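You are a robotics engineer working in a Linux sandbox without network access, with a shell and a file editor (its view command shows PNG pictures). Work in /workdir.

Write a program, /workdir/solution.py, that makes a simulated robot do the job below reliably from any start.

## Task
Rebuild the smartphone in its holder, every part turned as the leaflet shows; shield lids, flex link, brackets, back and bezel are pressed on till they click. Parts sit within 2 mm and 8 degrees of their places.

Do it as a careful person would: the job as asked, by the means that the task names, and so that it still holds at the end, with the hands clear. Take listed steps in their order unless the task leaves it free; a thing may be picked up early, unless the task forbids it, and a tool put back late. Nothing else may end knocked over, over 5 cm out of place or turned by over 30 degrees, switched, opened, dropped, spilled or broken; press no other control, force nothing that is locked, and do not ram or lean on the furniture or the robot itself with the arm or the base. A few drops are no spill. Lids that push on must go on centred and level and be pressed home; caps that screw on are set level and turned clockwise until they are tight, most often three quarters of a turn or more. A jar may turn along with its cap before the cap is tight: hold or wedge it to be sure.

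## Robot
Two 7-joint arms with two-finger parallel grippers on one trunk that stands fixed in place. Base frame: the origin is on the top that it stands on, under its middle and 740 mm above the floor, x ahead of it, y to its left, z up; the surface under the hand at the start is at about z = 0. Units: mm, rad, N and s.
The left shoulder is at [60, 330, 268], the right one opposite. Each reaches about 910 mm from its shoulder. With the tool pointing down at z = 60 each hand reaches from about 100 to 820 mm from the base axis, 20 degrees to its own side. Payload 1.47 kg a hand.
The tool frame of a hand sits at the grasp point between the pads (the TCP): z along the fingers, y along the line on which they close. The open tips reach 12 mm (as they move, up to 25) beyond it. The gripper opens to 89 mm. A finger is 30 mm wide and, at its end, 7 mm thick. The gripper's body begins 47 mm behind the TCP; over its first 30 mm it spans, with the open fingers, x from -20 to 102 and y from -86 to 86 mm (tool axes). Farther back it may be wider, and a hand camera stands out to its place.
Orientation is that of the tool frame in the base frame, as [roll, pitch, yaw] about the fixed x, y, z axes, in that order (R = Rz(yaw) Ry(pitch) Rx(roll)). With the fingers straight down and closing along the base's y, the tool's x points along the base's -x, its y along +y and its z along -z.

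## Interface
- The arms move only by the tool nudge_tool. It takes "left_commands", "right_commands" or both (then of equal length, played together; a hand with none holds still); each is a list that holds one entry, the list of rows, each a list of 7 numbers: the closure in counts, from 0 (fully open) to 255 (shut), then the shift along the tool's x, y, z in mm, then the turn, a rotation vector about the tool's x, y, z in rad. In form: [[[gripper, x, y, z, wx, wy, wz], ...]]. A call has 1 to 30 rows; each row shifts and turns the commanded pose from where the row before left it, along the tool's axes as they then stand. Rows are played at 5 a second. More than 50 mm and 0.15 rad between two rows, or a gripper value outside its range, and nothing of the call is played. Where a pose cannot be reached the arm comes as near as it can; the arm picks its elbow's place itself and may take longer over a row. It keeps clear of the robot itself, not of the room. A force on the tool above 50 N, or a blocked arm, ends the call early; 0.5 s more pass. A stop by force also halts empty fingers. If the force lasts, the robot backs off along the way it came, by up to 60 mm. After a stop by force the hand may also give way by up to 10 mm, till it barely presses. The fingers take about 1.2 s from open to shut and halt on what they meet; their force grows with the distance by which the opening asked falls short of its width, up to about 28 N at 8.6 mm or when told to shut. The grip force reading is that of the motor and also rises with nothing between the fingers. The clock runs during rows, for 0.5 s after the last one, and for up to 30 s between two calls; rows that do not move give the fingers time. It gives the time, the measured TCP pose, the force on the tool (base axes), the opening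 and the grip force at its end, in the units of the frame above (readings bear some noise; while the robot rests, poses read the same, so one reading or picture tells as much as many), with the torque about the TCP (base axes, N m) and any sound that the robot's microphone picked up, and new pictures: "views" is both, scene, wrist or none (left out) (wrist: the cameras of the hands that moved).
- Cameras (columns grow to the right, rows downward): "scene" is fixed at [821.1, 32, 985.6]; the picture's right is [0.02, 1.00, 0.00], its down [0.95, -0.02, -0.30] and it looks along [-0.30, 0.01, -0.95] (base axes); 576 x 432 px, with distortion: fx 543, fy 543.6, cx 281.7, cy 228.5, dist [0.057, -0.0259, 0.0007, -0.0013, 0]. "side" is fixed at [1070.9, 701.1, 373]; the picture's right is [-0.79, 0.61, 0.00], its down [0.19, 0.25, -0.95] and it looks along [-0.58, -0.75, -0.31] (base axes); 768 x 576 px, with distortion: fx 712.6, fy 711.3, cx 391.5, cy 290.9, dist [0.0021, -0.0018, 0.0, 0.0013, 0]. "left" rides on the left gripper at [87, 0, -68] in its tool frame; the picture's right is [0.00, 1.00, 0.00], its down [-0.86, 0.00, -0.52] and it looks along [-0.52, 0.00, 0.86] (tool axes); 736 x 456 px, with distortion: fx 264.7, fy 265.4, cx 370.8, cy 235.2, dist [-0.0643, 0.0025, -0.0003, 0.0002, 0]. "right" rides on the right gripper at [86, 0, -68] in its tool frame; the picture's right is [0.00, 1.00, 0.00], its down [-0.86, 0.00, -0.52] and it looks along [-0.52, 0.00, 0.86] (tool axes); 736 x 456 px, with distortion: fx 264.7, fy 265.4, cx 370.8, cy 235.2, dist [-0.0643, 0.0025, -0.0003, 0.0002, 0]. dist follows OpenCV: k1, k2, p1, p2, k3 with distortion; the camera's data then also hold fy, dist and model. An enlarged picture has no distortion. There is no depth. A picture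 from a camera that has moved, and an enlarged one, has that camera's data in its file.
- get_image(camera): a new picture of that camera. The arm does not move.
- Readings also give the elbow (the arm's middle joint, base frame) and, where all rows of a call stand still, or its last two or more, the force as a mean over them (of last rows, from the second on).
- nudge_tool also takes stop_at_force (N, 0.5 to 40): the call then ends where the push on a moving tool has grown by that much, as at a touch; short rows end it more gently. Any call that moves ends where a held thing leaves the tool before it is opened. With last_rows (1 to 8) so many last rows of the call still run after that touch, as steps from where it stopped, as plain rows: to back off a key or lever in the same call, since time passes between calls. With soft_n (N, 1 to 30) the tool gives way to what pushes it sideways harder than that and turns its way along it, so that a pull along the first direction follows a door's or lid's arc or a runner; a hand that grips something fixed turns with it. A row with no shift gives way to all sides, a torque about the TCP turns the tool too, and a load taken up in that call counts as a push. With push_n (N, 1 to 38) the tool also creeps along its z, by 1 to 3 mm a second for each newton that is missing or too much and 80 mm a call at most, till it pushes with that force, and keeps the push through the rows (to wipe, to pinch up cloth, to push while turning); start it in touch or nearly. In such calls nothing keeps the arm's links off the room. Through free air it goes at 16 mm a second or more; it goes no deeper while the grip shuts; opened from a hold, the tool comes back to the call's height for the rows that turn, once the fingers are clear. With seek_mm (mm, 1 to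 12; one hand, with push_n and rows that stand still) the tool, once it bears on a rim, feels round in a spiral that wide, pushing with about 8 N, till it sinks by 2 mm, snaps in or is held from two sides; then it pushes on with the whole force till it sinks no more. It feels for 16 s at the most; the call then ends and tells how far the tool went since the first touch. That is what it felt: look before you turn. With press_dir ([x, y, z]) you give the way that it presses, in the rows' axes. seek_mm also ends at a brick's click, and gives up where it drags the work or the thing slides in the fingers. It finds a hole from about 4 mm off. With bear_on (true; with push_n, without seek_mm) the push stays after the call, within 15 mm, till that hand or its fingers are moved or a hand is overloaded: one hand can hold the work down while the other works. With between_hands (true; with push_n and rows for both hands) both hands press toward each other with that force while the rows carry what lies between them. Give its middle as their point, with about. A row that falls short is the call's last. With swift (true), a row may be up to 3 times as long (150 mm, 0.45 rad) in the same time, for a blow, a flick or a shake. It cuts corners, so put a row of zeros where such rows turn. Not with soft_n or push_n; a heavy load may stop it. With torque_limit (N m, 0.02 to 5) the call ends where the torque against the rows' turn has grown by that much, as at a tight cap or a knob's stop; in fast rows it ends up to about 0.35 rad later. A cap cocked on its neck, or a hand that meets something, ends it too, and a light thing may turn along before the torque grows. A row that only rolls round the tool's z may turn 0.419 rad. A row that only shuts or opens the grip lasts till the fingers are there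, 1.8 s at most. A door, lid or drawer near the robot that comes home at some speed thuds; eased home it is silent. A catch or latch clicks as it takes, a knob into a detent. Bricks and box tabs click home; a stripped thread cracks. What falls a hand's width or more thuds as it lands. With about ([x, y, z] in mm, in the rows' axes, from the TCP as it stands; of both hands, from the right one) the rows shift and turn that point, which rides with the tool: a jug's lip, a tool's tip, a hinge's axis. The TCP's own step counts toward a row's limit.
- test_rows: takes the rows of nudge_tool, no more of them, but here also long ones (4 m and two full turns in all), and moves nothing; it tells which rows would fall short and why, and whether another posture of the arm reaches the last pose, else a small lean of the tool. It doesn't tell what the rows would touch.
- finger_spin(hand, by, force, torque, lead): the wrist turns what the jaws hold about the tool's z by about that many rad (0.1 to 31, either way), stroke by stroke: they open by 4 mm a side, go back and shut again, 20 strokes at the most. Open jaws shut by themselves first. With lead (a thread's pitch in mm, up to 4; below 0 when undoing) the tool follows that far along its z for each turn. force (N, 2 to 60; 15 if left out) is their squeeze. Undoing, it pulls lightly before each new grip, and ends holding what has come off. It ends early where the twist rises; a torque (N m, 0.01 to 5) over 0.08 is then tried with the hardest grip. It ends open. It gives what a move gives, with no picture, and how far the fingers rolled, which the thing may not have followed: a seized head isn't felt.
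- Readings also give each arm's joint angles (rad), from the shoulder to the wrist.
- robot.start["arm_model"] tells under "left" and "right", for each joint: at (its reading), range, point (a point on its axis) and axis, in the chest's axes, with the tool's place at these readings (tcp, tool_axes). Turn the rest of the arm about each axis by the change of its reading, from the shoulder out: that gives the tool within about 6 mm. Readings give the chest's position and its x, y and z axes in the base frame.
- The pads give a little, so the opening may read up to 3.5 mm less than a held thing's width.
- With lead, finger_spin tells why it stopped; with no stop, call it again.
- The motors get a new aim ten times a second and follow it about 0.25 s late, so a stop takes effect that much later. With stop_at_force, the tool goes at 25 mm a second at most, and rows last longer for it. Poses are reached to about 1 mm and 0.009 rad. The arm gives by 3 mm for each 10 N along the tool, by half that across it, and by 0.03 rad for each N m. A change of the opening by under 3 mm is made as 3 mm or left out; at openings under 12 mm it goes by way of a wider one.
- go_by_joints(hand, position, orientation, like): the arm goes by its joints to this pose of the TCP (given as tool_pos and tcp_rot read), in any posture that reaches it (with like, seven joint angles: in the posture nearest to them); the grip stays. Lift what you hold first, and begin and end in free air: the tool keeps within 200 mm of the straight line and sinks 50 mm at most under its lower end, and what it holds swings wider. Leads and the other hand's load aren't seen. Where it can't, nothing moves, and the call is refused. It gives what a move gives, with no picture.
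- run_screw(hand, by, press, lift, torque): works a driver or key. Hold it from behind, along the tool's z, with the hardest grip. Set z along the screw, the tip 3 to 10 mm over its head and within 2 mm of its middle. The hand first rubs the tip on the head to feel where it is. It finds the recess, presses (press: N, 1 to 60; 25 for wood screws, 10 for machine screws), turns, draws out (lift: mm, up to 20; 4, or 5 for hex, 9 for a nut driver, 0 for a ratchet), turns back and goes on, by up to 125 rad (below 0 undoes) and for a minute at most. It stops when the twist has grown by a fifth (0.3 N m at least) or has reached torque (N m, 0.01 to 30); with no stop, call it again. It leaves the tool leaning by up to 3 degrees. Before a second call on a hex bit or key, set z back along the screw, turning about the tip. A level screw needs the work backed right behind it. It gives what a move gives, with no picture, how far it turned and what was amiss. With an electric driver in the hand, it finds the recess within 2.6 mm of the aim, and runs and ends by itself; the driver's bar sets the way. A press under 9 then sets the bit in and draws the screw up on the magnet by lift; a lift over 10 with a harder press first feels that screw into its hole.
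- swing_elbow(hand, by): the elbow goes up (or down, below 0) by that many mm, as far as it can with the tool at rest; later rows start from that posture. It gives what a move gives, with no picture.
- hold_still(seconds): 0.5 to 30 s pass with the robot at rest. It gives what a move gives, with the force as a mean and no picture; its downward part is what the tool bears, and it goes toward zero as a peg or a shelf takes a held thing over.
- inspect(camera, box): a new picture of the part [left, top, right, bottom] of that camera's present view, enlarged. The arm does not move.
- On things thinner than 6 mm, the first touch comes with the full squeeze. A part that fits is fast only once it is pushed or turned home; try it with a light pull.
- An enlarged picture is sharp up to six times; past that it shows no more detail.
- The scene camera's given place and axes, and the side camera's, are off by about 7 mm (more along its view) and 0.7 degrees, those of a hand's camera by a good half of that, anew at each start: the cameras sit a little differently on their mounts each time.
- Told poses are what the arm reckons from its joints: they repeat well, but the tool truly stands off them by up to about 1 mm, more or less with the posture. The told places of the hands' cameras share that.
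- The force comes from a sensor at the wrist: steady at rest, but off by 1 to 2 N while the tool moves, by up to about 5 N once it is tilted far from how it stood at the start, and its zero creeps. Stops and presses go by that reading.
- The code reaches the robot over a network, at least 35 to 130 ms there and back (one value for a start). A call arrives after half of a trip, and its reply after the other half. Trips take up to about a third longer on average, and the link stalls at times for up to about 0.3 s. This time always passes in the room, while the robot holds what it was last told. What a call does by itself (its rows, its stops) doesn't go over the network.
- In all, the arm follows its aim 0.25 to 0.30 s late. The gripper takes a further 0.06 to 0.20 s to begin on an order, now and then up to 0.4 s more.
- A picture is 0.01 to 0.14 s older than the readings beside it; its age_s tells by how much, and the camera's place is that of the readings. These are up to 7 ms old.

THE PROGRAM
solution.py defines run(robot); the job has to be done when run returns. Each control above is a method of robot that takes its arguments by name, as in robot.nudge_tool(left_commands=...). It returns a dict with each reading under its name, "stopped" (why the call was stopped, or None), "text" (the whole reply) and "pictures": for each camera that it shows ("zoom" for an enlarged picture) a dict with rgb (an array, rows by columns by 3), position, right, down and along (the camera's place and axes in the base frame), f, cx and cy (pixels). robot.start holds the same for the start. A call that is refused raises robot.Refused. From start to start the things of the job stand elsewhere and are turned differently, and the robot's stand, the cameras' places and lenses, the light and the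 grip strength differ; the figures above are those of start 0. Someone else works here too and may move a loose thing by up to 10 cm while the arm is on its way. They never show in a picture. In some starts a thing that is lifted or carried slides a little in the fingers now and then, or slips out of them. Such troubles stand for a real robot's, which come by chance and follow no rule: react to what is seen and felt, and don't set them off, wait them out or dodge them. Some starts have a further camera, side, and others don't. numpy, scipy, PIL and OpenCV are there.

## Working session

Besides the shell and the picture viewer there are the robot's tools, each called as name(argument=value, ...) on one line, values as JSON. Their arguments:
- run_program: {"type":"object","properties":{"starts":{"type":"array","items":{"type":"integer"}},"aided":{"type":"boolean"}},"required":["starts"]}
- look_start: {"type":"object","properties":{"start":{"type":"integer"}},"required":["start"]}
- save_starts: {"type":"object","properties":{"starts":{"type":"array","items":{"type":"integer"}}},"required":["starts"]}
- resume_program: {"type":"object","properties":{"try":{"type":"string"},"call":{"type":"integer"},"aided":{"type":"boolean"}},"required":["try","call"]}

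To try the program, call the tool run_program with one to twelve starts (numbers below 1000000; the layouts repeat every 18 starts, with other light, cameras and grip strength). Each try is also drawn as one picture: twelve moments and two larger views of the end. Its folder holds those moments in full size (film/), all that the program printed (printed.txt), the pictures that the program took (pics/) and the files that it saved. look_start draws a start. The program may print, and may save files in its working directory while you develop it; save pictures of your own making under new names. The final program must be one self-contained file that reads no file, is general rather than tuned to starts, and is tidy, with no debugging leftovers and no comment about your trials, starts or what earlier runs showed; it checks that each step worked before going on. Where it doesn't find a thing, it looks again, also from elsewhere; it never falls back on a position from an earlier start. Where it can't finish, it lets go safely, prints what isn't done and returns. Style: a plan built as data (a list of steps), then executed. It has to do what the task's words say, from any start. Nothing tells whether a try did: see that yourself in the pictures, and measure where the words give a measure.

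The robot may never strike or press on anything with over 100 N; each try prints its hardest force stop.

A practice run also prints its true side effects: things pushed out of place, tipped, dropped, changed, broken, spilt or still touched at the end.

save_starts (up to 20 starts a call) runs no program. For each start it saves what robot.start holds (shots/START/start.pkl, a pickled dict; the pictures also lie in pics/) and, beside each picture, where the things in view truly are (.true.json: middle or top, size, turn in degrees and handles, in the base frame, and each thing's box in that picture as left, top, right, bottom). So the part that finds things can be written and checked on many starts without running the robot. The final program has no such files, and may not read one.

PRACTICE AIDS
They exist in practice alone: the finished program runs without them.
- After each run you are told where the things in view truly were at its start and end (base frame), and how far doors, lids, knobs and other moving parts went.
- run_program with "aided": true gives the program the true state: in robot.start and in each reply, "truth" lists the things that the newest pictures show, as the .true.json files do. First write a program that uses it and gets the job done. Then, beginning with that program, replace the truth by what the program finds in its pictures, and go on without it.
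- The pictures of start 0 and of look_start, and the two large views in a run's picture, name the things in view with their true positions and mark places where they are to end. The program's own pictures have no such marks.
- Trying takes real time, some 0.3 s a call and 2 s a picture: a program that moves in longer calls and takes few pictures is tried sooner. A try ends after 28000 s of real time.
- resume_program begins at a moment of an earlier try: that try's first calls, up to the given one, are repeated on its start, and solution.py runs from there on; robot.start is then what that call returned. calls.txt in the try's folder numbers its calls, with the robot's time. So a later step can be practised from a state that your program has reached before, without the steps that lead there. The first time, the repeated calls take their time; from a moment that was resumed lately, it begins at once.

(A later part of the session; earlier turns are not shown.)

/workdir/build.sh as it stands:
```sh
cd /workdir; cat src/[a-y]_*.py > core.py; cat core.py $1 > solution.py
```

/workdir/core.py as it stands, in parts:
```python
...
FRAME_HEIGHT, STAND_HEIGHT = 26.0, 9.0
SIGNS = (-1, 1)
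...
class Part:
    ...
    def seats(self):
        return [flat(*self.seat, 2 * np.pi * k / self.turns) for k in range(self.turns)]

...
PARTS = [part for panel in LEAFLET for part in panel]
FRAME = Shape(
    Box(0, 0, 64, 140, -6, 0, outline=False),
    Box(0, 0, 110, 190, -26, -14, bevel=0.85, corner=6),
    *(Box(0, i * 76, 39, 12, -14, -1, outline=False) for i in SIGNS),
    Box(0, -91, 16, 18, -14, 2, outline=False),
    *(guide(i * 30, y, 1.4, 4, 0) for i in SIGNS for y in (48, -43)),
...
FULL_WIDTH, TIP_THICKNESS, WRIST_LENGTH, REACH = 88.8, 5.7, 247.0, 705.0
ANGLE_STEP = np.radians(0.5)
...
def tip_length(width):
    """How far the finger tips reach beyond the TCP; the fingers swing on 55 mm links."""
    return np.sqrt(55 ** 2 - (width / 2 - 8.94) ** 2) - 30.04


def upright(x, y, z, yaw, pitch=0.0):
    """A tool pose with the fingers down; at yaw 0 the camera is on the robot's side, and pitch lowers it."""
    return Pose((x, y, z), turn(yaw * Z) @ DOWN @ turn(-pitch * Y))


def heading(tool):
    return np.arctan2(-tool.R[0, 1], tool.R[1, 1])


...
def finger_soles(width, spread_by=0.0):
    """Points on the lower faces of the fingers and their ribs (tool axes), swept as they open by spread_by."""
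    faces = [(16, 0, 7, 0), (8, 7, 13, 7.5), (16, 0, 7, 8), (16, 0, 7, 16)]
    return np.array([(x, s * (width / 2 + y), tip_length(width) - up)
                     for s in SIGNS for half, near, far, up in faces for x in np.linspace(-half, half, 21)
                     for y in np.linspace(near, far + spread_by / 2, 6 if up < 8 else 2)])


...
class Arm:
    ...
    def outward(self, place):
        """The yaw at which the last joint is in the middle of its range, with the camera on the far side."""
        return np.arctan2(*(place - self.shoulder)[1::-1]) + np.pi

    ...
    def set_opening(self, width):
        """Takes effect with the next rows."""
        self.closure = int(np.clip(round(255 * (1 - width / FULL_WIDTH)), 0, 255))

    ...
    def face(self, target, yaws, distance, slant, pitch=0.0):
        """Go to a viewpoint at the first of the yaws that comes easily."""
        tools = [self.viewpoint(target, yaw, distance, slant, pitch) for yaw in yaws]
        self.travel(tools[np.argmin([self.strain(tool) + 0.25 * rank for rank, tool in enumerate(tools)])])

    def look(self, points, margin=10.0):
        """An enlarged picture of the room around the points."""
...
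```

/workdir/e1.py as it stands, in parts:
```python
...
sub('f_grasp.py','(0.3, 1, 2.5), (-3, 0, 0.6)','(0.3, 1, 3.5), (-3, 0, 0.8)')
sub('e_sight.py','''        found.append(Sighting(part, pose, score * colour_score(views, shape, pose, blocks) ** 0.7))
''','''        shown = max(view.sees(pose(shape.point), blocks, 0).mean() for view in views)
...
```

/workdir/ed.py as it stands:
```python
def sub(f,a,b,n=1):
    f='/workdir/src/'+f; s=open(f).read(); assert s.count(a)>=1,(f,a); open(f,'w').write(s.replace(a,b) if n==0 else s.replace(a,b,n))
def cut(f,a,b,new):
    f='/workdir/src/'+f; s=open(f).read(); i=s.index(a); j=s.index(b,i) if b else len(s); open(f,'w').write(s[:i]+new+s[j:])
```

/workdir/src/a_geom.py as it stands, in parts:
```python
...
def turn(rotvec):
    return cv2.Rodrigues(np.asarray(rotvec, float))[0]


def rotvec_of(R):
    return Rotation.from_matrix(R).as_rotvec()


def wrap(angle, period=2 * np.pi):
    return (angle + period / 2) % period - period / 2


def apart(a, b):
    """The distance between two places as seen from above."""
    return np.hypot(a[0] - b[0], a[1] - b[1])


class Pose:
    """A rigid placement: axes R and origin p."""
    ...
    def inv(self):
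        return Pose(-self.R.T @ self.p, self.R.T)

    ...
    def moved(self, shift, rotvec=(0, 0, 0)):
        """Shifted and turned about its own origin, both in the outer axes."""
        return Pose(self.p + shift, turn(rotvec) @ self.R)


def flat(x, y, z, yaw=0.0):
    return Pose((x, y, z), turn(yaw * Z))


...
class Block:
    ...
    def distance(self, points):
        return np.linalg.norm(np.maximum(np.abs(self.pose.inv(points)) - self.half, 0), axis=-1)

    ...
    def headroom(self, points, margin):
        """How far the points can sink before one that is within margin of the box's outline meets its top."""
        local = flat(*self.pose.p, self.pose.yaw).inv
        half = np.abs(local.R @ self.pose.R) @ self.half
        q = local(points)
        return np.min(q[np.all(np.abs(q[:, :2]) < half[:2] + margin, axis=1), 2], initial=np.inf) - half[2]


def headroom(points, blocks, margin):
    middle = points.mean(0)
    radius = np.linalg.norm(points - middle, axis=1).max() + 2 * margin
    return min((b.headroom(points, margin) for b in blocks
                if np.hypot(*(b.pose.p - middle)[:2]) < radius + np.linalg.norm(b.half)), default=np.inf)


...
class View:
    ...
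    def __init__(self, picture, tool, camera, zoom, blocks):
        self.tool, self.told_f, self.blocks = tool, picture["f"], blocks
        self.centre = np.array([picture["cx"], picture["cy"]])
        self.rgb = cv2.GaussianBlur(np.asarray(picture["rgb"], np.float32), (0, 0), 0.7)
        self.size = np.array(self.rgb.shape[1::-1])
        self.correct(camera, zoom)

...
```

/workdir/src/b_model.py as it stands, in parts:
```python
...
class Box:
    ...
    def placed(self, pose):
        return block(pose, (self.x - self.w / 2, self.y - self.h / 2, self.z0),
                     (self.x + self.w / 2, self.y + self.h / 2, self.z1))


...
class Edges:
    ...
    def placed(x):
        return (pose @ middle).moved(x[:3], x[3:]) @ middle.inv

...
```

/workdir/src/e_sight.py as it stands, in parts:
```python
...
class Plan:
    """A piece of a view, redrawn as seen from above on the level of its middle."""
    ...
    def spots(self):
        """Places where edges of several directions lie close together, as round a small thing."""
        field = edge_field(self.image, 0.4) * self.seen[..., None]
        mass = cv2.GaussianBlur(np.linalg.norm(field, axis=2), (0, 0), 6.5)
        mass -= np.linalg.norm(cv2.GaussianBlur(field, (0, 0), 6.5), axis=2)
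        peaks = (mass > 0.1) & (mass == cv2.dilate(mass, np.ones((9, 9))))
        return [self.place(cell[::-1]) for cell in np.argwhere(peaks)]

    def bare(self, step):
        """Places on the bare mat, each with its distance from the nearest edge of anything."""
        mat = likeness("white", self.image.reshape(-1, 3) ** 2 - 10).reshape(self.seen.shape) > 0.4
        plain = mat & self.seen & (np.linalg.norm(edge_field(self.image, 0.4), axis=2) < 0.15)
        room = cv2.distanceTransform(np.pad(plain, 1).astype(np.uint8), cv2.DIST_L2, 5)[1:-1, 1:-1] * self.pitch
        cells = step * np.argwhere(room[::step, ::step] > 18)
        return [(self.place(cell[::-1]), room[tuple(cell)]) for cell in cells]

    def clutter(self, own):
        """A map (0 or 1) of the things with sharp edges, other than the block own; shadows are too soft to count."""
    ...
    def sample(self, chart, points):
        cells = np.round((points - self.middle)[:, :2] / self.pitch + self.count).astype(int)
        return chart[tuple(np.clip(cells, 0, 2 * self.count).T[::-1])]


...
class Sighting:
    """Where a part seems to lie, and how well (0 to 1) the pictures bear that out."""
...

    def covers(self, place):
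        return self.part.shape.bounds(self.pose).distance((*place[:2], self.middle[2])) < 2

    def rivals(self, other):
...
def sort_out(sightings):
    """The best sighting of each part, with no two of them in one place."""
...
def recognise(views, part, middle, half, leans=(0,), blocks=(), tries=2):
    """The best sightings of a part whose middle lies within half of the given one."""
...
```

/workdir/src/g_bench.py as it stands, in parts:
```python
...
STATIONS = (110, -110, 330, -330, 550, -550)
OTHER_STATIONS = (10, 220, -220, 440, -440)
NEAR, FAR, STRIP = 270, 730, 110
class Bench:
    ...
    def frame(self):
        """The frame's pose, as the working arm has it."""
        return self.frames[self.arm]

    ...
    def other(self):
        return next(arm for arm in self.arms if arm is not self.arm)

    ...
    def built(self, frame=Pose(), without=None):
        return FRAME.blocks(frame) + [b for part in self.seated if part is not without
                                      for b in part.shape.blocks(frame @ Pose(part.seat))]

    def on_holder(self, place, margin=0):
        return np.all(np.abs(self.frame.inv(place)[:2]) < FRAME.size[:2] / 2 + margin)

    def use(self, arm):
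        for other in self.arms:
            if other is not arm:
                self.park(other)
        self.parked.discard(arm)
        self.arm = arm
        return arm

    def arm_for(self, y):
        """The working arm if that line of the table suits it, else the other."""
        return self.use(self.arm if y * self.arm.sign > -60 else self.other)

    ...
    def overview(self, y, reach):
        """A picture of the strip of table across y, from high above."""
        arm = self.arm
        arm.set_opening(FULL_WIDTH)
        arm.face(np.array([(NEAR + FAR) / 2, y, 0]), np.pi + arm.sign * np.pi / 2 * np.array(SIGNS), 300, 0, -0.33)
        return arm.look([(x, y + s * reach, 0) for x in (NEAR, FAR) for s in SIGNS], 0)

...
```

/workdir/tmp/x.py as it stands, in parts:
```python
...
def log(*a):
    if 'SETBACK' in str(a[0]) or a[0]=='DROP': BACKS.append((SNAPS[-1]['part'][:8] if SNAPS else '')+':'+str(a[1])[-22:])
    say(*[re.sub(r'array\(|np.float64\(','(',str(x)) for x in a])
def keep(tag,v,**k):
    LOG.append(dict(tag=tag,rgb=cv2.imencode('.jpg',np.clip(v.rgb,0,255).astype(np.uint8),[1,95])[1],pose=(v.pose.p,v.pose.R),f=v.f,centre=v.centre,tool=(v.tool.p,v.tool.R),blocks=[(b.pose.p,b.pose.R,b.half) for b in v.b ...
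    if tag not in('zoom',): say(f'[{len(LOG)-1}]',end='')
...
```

```bash
cd /workdir; python - <<'E'
from ed import *
sub('a_geom.py','self.centre = np.array([picture["cx"], picture["cy"]])','self.centre = np.array([picture["cx"], picture["cy"]]) - 0.5')
sub('e_sight.py','''    def covers(self, place):
        return self.part.shape.bounds(self.pose).distance((*place[:2], self.middle[2])) < 2
''','''    def covers(self, place, margin=2.0):
        bounds = self.part.shape.bounds(self.pose)
        return np.all(np.abs(bounds.pose.inv((*place[:2], self.middle[2]))) < np.maximum(bounds.half + margin, 1))
''')
E
cat > src/f_grasp.py <<'E'


# ---------------------------------------------------------------- choosing grasps and strokes

PICK_GAP, RELEASE_GAP, SQUEEZE = 5.0, 3.0, 2.0
SHOVE = 16.0
STEP_SCATTER = 0.25


@dataclass
class Grasp:
    """How the hand holds a part: the tool's pose in the part's axes, and where the part is then taken."""
    tool: Pose
    body: Box
    width: float
    cost: float
    gap: float = PICK_GAP
    spare: float = 0.6      # how much higher the fingers may stay
    seat: Pose = None       # None: the part is only set aside
    lift: float = 0.0       # how far above its seat the fingers come to rest on something
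    floor: float = 0.0      # how far above its seat they have to stay, lest they upset a neighbour
    tips: bool = False      # the hand tips over as it sets it aside

    def soles(self, tool):
        return tool(finger_soles(self.width, self.gap))

    def sweeps(self, tool, points):
        """Which of the points lie under the open fingers."""
        x, y, _ = np.abs(tool.inv(points)).T
        return (x < 17.5) & (y > self.width / 2 - 1) & (y < (self.width + self.gap) / 2 + 8.5)


def seat_grasps(part, blocks, tippy):
    """The grasps on a part that lies flat, rated by how far the fingers let it go in (frame axes)."""
    for body, side in itertools.product(part.bodies, part.sides):
        width = (body.h, body.w)[side % 2]
        for offset in np.arange(-10.5, 11, 1.5) if width + PICK_GAP < FULL_WIDTH else ():
            tool = upright(body.x, body.y, body.z1 - part.depth + tip_length(width), side * np.pi / 2)
            tool = tool @ Pose((offset, 0, 0))
            soles = tool(finger_soles(width, RELEASE_GAP))
            for seat in part.seats():
                lift = max(0.0, -headroom(seat(soles), blocks, 0.3))
                floor = 1.2 - headroom(seat(soles), tippy, 0.3)
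                height = max(lift, floor, part.rim - 1.4)
                room = min((b.distance(seat(soles) + height * Z).min() for b in tippy), default=np.inf)
                cost = 0.003 * offset ** 2 + height + max(0, 2 - room)
                yield Grasp(tool, body, width, cost, seat=seat, lift=lift, floor=floor)


def rough_grasps(part, pose):
    """The grasps that bring a part, however it lies, to a bare place and a step nearer to lying flat.

    A part on its side or back is taken at the fingers' corner, so that the tipped hand can set it down.
    """
    up = pose.R[:, 2]
    for body, side in itertools.product(part.bodies, part.sides):
        box, quarter = body.placed(pose), turn(side * np.pi / 2 * Z)
        axis, width = pose.R @ quarter @ Y, (body.h, body.w)[side % 2]
        if abs(axis[2]) > 0.5 or width + PICK_GAP > FULL_WIDTH:
            continue
        tool = upright(*box.pose.p[:2], 0, np.arctan2(-axis[0], axis[1]))
        faces = [box.pose(box.half * [quarter @ (t, sign, z) for t in np.linspace(-1, 1, 29) for z in SIGNS])
                 for sign in SIGNS]
        extent = np.ptp(tool.inv(box.corners()), axis=0)
        lean, reach = np.arctan2(up @ tool.R[:, 0], up[2]), max(12, extent[0] / 2 - 8)
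        tips, cost = abs(lean) > 0.87, 3 * abs(axis[2])
        if tips:
            offsets = (10, 11.5) if not -2.6 < lean < 0 else ()
            cost += (up[2] < -0.5) * (width < max(body.w, body.h)) + max(0, tool.inv(pose.p)[0] / 10)
        else:
            offsets = np.linspace(-reach, reach, 17)
        for offset in offsets:
            heights = [face[np.abs(tool.inv(face)[:, 0] - offset) < 15, 2] for face in faces]
            if all(map(len, heights)):
                top = min(map(max, heights))
                depth = max(part.depth, 0.6 * (top - min(map(min, heights))))
                grip = tool.moved((top - depth + tip_length(width)) * Z) @ Pose((offset, 0, 0))
                yield Grasp(pose.inv @ grip, body, width, cost + 0.6 * (offset / reach) ** 2, extent[1] - width + PICK_GAP,
                            spare=depth - min(part.depth, 3.5) + 0.6, tips=tips)


class Surroundings:
    """What stands round a loose part: known things, whatever else a view shows, and where the fingers have failed."""

    def __init__(self, sighting, view, blocks, leaflet, failed, on_holder):
        self.part, self.blocks, self.leaflet = sighting.part, blocks, leaflet
        self.plan = Plan(view, sighting.middle, self.part.shape.radius + 45, 0.5)
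        self.clutter = self.plan.clutter(self.part.shape.bounds(sighting.pose)) * (not on_holder)
        self.suspects = [(points, self.plan.sample(self.clutter, points) + 0.02) for points in failed]

    def hindrance(self, points, spare=0.0):
        """A cost for bringing the points down to where they are."""
        lowest_points = points[points[:, 2] < points[:, 2].min() + 1]
        return (2 * max(0, -headroom(points, self.blocks, 1.2) - spare)
                + min(1.5, 60 * self.plan.sample(self.clutter, lowest_points).mean())
                + max(0, 4 - self.leaflet.distance(points).min()))

    def rate(self, grasp, pose):
        tool = pose @ grasp.tool
        return grasp.cost + self.hindrance(grasp.soles(tool), grasp.spare) + sum(
            min(4, 8 * np.average(grasp.sweeps(tool, points), weights=odds)) for points, odds in self.suspects)

    def shoves(self, pose):
        """Strokes of the shut fingers that push the part to where it is easier to take: cost, start and end."""
        level = pose.R[:, np.argmin(np.abs(pose.R[2]))]
        corners = np.vstack([body.placed(pose).corners() for body in self.part.bodies])
        for side in range(4):
            tool = upright(*corners.mean(0)[:2], tip_length(0), np.arctan2(level[1], level[0]) + side * np.pi / 2)
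            way, local = -SHOVE * tool.R[:, 1], tool.inv(corners)
            outcome = min((self.rate(grasp, pose.moved(way)) for grasp in rough_grasps(self.part, pose.moved(way))), default=4)
            path = np.vstack([corners + t * way + 1.5 * Z for t in (0.4, 0.7, 1)])
            outcome += min(6, 2 * max(0, -headroom(path, self.blocks, -0.5)))
            near = corners[local[:, 1] > local[:, 1].max() - 3, 2]
            for share in np.linspace(-1, 1, 7):
                start = tool @ Pose((share * (np.ptp(local[:, 0]) / 2 + 8), local[:, 1].max() + TIP_THICKNESS + 2.5, 0))
                soles = np.vstack([start.moved(t * way)(finger_soles(0)) for t in (0, 0.5, 1)])
                lift = max(corners[:, 2].min() + 1, 0.7 - headroom(soles, self.blocks, 0.7))
                start = start.moved(lift * Z)
                cost = outcome + self.hindrance(start(finger_soles(0)), 1) + 3 * max(0, 2 + lift - near.max()) + share ** 2
                cost += sum(4 * np.average(np.abs(start.inv(points)[:, :2] / (16, 7)).max(1) < 1, weights=odds)
                            for points, odds in self.suspects)
                yield cost, start, start.moved(way)


def presses_on(top, blocks):
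    """Poses of the shut fingers on the spot top, each with the room that is left over other things."""
    for side in range(4):
        for offset in (0, -4, 4, -8, 8):
            tool = upright(top[0], top[1], top[2] + tip_length(0), side * np.pi / 2) @ Pose((offset, 0, 0))
            yield tool, min(headroom(tool(finger_soles(0)), blocks, 0.7), 0.8) - 0.02 * abs(offset)


def strokes_on(part, pose, blocks):
    """Sideways strokes of the shut fingers that push a part back over its seat: merit, start and end (frame axes)."""
    seat = min(part.seats(), key=partial(part.misfit, pose))
    for box, side in itertools.product(part.bodies, range(4)):
        tool = seat @ upright(box.x, box.y, tip_length(0), side * np.pi / 2)
        corners = pose([(box.x + i * box.w / 2, box.y + j * box.h / 2, box.z1) for i in SIGNS for j in SIGNS])
        reach, half = tool.inv(corners)[:, 1], (box.h, box.w)[side % 2] / 2
        overhang, edge = reach.max() - half, corners[np.argsort(reach)[2:], 2].mean() - seat.p[2]
        for offset in np.arange(-12, 12.1, 3):
            end = tool @ Pose((offset, half + TIP_THICKNESS, 0))
            start = end @ Pose((0, max(overhang, 0) + 2, 0))
            soles = np.vstack([each(finger_soles(0)) for each in (start, end)])
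            lift = max(edge - 4.5, 0.3 - headroom(soles, blocks, 0.3))
            need = np.clip(overhang, 0, 2) + 0.1 * overhang + edge - box.z1
            merit = need + np.interp(edge - lift, (0.3, 1, 3.5), (-3, 0, 0.8)) - 0.02 * abs(offset)
            yield merit, start.moved(lift * Z), end.moved(lift * Z)


def best_step(tool, held, goal, part):
    """The step that is likely to bring a held part nearest to its goal, as a shift and a turn.

    The arm moves by whole millimetres, and not exactly; a lean by half degrees makes up the fractions.
    """
    corners = part.corners()
    level = np.round(rotvec_of(goal.R @ (tool @ held).R.T) / ANGLE_STEP)
    steps = []
    for lean in itertools.product(range(-3, 4), range(-3, 4), range(-1, 2)):
        rotvec = (level + lean) * ANGLE_STEP
        pose = tool.moved(0, rotvec) @ held
        for shift in np.round(goal.p - pose.p) * np.array([(1, 1, 1), (0, 0, 1)]):
            errors = goal.inv(pose(corners) + shift) - corners
            error = np.hypot(np.abs(errors[:, :2]).max(), STEP_SCATTER * shift[:2].any())
            steps.append((error + 0.15 * np.ptp(errors[:, 2]) + 0.03 * rotvec.any(), shift, rotvec))
    return min(steps, key=lambda step: step[0])[1:]
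E
cat > src/h_stock.py <<'E'


# ---------------------------------------------------------------- the loose parts

LIKELY, SURE = 0.3, 0.5
PATCH = 85


def odd_leans(part):
    """The angles, other than flat, at which a part may come to lie."""
    return (0.2, 0.55, np.pi) if min(part.shape.size[:2]) > 25 else (0.3, 0.65, np.pi / 2, np.pi)


class Stock:
    """Finds the loose parts: a survey from high above gives leads, and a close look settles each of them."""

    def __init__(self, bench):
        self.bench = bench
        self.leads, self.spots, self.bare = [], [], []
        self.stands, self.whereabouts, self.fixtures, self.doubted = {}, {}, [], []
        self.strict, self.wary = True, 0

    @property
    def wanted(self):
        return [part for part in PARTS if part not in self.bench.seated]

    def blocks(self, without):
        return [b for part, lead in sort_out(self.leads).items() if part is not without and lead.score > SURE
                for b in part.shape.blocks(lead.pose)]

    def expect_near(self, part, place):
        """The part has left the place where it lay and is now somewhere round this one."""
        self.leads = [lead for lead in self.leads if lead.part is not part]
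        self.whereabouts[part] = place

    def expect(self, part, pose):
        self.expect_near(part, pose.p)
        self.leads.append(Sighting(part, pose, 0.9))

    def clear(self, sighting):
        """Forget what was seen where the sighting is."""
        self.leads = [lead for lead in self.leads if not lead.rivals(sighting)]
        self.spots = [(place, view) for place, view in self.spots if not sighting.covers(place)]

    def take(self, sighting):
        """The part has been picked up; its stand, if it had one, stays behind."""
        part, pose = sighting.part, sighting.pose
        self.clear(sighting)
        self.fixtures = [place for place in self.fixtures if not sighting.covers(place)]
        if abs(pose.p[2] - STAND_HEIGHT - self.bench.mat) < 2 and pose.tilt < 0.07 and not self.bench.on_holder(pose.p):
            self.stands.setdefault(part, pose)
        self.expect(part, pose)

    def doubt(self, sighting):
        """What speaks against a sighting: that it has led to nothing, or that an empty stand may look like that."""
        place, plain = sighting.middle, sighting.pose.tilt > 1 and sighting.part in self.whereabouts
        stand = plain and (any(apart(place, fixture) < 8 for fixture in self.fixtures)
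                           or any(Sighting(part, pose, 1).covers(place) for part, pose in self.stands.items()))
        return self.strict * (0.25 * stand + 0.05 * sum(apart(place, other) < 6 for other in self.doubted))

    def survey(self, y):
        """Note the large parts, the small things and the bare places in the strip of table across y."""
        bench = self.bench
        arm = bench.use(bench.arms[int(y < 0)])
        view = bench.overview(y, STRIP + 30)
        middle, half = np.array([(NEAR + FAR) / 2, y, bench.mat]), np.array([(FAR - NEAR) / 2, STRIP + 5])
        self.leads = [lead for lead in self.leads if abs(lead.middle[1] - y) > STRIP - 10]
        self.spots, self.bare = ([item for item in items if abs(item[0][1] - y) > STRIP] for items in (self.spots, self.bare))
        for part in self.wanted:
            if part.large:
                self.leads += recognise([view], part, middle + (STAND_HEIGHT + part.shape.middle[2]) * Z, half - (20, 0))
        plan = Plan(view, middle + 4 * Z, half + 25, 1.0)
        self.bare += [(place, room) for place, room in plan.bare(12) if abs(place[1] - y) <= STRIP]
        large = [lead for lead in sort_out(self.leads).values() if lead.part.large and lead.score > 0.65]
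        places = [place for place in plan.spots() if np.all(np.abs(place - middle)[:2] < half)
                  and not bench.on_holder(place) and not any(lead.covers(place, -1) for lead in large)
                  and (arm.leaflet.pose.inv(place)[2] > 0 or arm.leaflet.distance(place) > 100)]
        places.sort(key=lambda place: place[1])
        self.fixtures += [] if self.whereabouts else places
        keep('over', view, y=y, spots=np.array(places), bare=self.bare)  # DEV
        while places:
            group = places[:1]
            for place in sorted(places[1:], key=lambda other: apart(other, group[0])):
                if np.all(np.ptp([*group, place], axis=0)[:2] < (135, 70)):
                    group.append(place)
            places = [place for place in places if not any(place is member for member in group)]
            zoom = arm.look(group, 22)
            keep('zoom', zoom, y=y, spots=np.array(group))  # DEV
            self.spots += [(place, zoom) for place in group]
            self.leads += [lead for place in group for part in self.wanted if not part.large
                           for lead in self.guess(part, place, zoom, (0,))]
        self.leads = [lead for lead in self.leads if lead.score > LIKELY]
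        log('survey', y, len(self.spots), [(l.part.name[:9], l.middle[:2].round(), round(l.score, 2)) for l in sort_out(self.leads).values() if abs(l.middle[1] - y) < 115])  # DEV

    def guess(self, part, place, view, leans):
        """Leads for a part at a spot, on the mat or, if it is of the kind that comes on one, on a stand."""
        height = self.bench.mat + STAND_HEIGHT * (part.clicks or part.turns == 1) + part.shape.middle[2]
        return recognise([view], part, np.array([*place[:2], height]), max(12, part.shape.radius), leans)

    def comb(self, part, place, spin=0.0):
        """Search the patch round a place, on the mat and on the holder, for a part that lies any way up."""
        bench = self.bench
        arm = bench.arm_for(place[1])
        arm.set_opening(FULL_WIDTH)
        place = np.array([*place[:2], bench.mat])
        arm.face(place, arm.outward(place) + spin + np.array([0, -0.8, 0.8, -1.6, 1.6]), 230 + part.shape.radius, 0.15)
        view = arm.look([place], PATCH + part.shape.radius)
        heights = (0, 12, FRAME_HEIGHT + 2) if bench.on_holder(place, PATCH) else (0,)
        leads = [lead for height in heights for leans in ((0,), odd_leans(part))
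                 for lead in recognise([view], part, place + (height + part.shape.middle[2]) * Z, PATCH, leans, tries=4)
                 if lead.score > LIKELY and not bench.has_seated(lead)
                 and bench.on_holder(lead.middle, 10 if height else -10) == bool(height)]
        self.leads += [Sighting(part, lead.pose, lead.score - apart(lead.middle, place) / 1000) for lead in leads]
        keep('comb', view, part=part.name, place=place)  # DEV
        log('comb', place, [(l.middle.round(), round(np.degrees(l.pose.tilt)), round(l.score, 2), self.doubt(l)) for l in sorted(leads, key=lambda l: -l.score)[:5]])  # DEV

    def searches(self, part, last):
        """Ever wider searches for a part that was last seen at a place."""
        lines = [line for stations in (STATIONS, OTHER_STATIONS) for line in sorted(stations, key=lambda y: abs(y - last[1]))]
        patches = [(x, y) for x in np.linspace(NEAR + 70, FAR - 70, 3) for y in np.arange(-560, 561, 160)]
        return [*(partial(self.comb, part, last, spin) for spin in (0, 1.5) if part in self.whereabouts),
                partial(self.survey, np.clip(last[1], -550, 550)), partial(self.comb, part, self.bench.frame.p),
                *(partial(self.survey, line) for line in lines[:6]),
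                *(partial(self.comb, part, patch) for patch in sorted(patches, key=partial(apart, last))[:6]),
                *(partial(self.survey, line) for line in lines[6:]),
                *(partial(self.comb, part, patch, 1.5) for patch in sorted(patches, key=partial(apart, last)))]

    def seek(self, part, wary):
        """The part's sighting from near by and the views behind it, or None; wary counts the setbacks in a row."""
        lead = max((lead for lead in self.leads if lead.part is part), key=lambda lead: lead.score, default=None)
        trusted = lead and lead.score > 0.65
        last = lead.middle if trusted else self.whereabouts.get(part, lead.middle if lead else self.bench.frame.p)
        self.wary, self.strict, tried = wary, True, []
        found = self.follow(part, SURE, 1 if trusted else 3)
        if not (found or trusted or part in self.whereabouts):
            found = self.follow_odd(part, tried)
        searches = self.searches(part, last)
        for number, search in enumerate(searches[:8] + searches):
            if not found:
                self.strict = number < 8
                search()
                found = self.follow(part, SURE) or self.follow_odd(part, tried)
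        return found

    def follow_odd(self, part, tried):
        """Try the spots that nothing else explains for the part lying askew."""
        known = [lead for lead in sort_out(self.leads).values() if lead.score > 0.65]
        for place, view in self.spots:
            old = part in self.whereabouts and any(apart(place, fixture) < 3 for fixture in self.fixtures)
            if not (old or any(place is other for other in tried) or any(lead.covers(place, -1) for lead in known)):
                tried.append(place)
                self.leads += self.guess(part, place, view, odd_leans(part))
        return self.follow(part, LIKELY)

    def follow(self, part, least, count=3):
        """Look closely at the part's best leads."""
        def promise(lead):
            rival = max((other.score for other in self.leads if other.part is not part and other.rivals(lead)), default=0)
            return lead.score - self.doubt(lead) - max(0, rival - lead.score) * (1 if self.strict else 0.4)

        for _ in range(count):
            lead = max((lead for lead in self.leads if lead.part is part), key=promise, default=None)
            if not lead or promise(lead) < least:
                return None
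            found = self.close_up(lead)
            if found:
                return found

    def close_up(self, lead):
        """Settle what lies at a lead; gives the sighting and the views if it is the lead's part."""
        bench, part, place = self.bench, lead.part, lead.middle
        arm = bench.arm_for(place[1])
        arm.set_opening(min(FULL_WIDTH, 30 + part.shape.radius))
        rivals = {part} | {other.part for other in self.leads if other.rivals(lead) and other.score > 0.4}
        blocks = bench.built(bench.frame) if bench.on_holder(place, 30) else []
        yaws = arm.outward(place) + np.roll([0, 0.8, -0.8, 1.6, -1.6, 2.4, -2.4], -(self.wary % 5))
        views, found = [], []
        for slant, leans in ((0, None), (0.55, None if self.wary else (0,)), (0.55, (0, *odd_leans(part)))):
            arm.face(place, yaws, 140 + 40 * slant + part.shape.radius, slant)
            views.append(arm.look([place], part.shape.radius + 25))
            keep('close', views[-1], part=part.name, P=lead.pose)  # DEV
            if leans:
                found = [sighting for each in rivals for lean in leans
                         for sighting in recognise(views, each, place, 14, (lean,), blocks) if not bench.has_seated(sighting)]
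                face_up = {s.part for s in found if s.pose.tilt < 1 and s.score > SURE}
                found = sort_out(Sighting(s.part, s.pose, s.score - 0.08 * (s.pose.tilt > 0.03)) for s in found
                                 if s.pose.tilt < 2.4 or s.part not in face_up)
                log('  close', part.name, place, [(s.part.name[:9], s.middle, round(np.degrees(s.pose.tilt)), round(s.score, 2), self.doubt(s)) for s in found.values()])  # DEV
                if part in found and found[part].score > 0.72:
                    break
            now = arm.outward(place) + wrap(heading(arm.aim) - arm.outward(place))
            yaws = now + (np.array([1.2, -1.2, 0.7, -0.7]) if slant else np.array([0, 0.8, -0.8, 1.6, -1.6]))
        found = {s.part: s for s in found.values() if s.score - self.doubt(s) > SURE - 0.07 * (not self.strict)}
        self.leads = [other for other in self.leads if other.part is not part or not other.rivals(lead)]
        for sighting in found.values():
            self.clear(sighting)
        self.leads += [Sighting(s.part, s.pose, s.score + 0.3) for s in found.values()]
        return (found[part], views) if part in found else None

    def bare_places(self, part, near, lane):
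        """Places where the part can be set down with a lane of that length round it, the best first."""
        others = self.blocks(part) + FRAME.blocks(self.bench.frame)
        need = part.shape.radius + 28 + lane
        rated = [(max(0, need - min(room, *(b.distance(place) for b in others))) / 4 + apart(place, near) / 150, place)
                 for place, room in self.bare]
        return sorted(rated, key=lambda item: item[0])
E
python - <<'E'
from ed import *
sub('g_bench.py','''    def use(self, arm):
''','''    def has_seated(self, sighting):
        """Whether what was seen is in truth a part in its seat."""
        return any(np.linalg.norm(sighting.middle - self.frame(part.seat + part.shape.middle)) < 3 for part in self.seated)

    def use(self, arm):
''')
E
```

```text
(no output)
```

```bash
cd /workdir && wc -l src/*.py && ls && cat b.sh
```

```text
   174 src/a_geom.py
   261 src/b_model.py
   158 src/c_parts.py
    63 src/d_0kin.py
   262 src/d_arm.py
   211 src/e_sight.py
   166 src/f_grasp.py
   203 src/g_bench.py
   206 src/h_stock.py
   366 src/i_job.py
    66 src/j_plan.py
  2136 total
b.sh
build.sh
core.py
dev.py
dv.py
e1.py
ed.py
fit_cal.py
fit_frame.py
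lg.sh
lib0.py
lv.py
m_cal.py
m_leaf.py
m_parts.py
m_parts2.py
m_parts3.py
mkres.py
old
pics
runs
shots
solution.py
src
start0
sv.py
t1.py
t2.py
t_seat.py
tmp
x_all.py
x_base.py
x_cal.py
x_cap.py
x_cfg.py
x_drop.py
x_grip.py
x_ins.py
x_lean.py
x_lib.py
x_none.py
x_probe.py
x_rel.py
x_resume.py
x_sur.py
cd /workdir; cat x_base.py $* > tmp/x.py; sh build.sh tmp/x.py; python -c "import solution"
```

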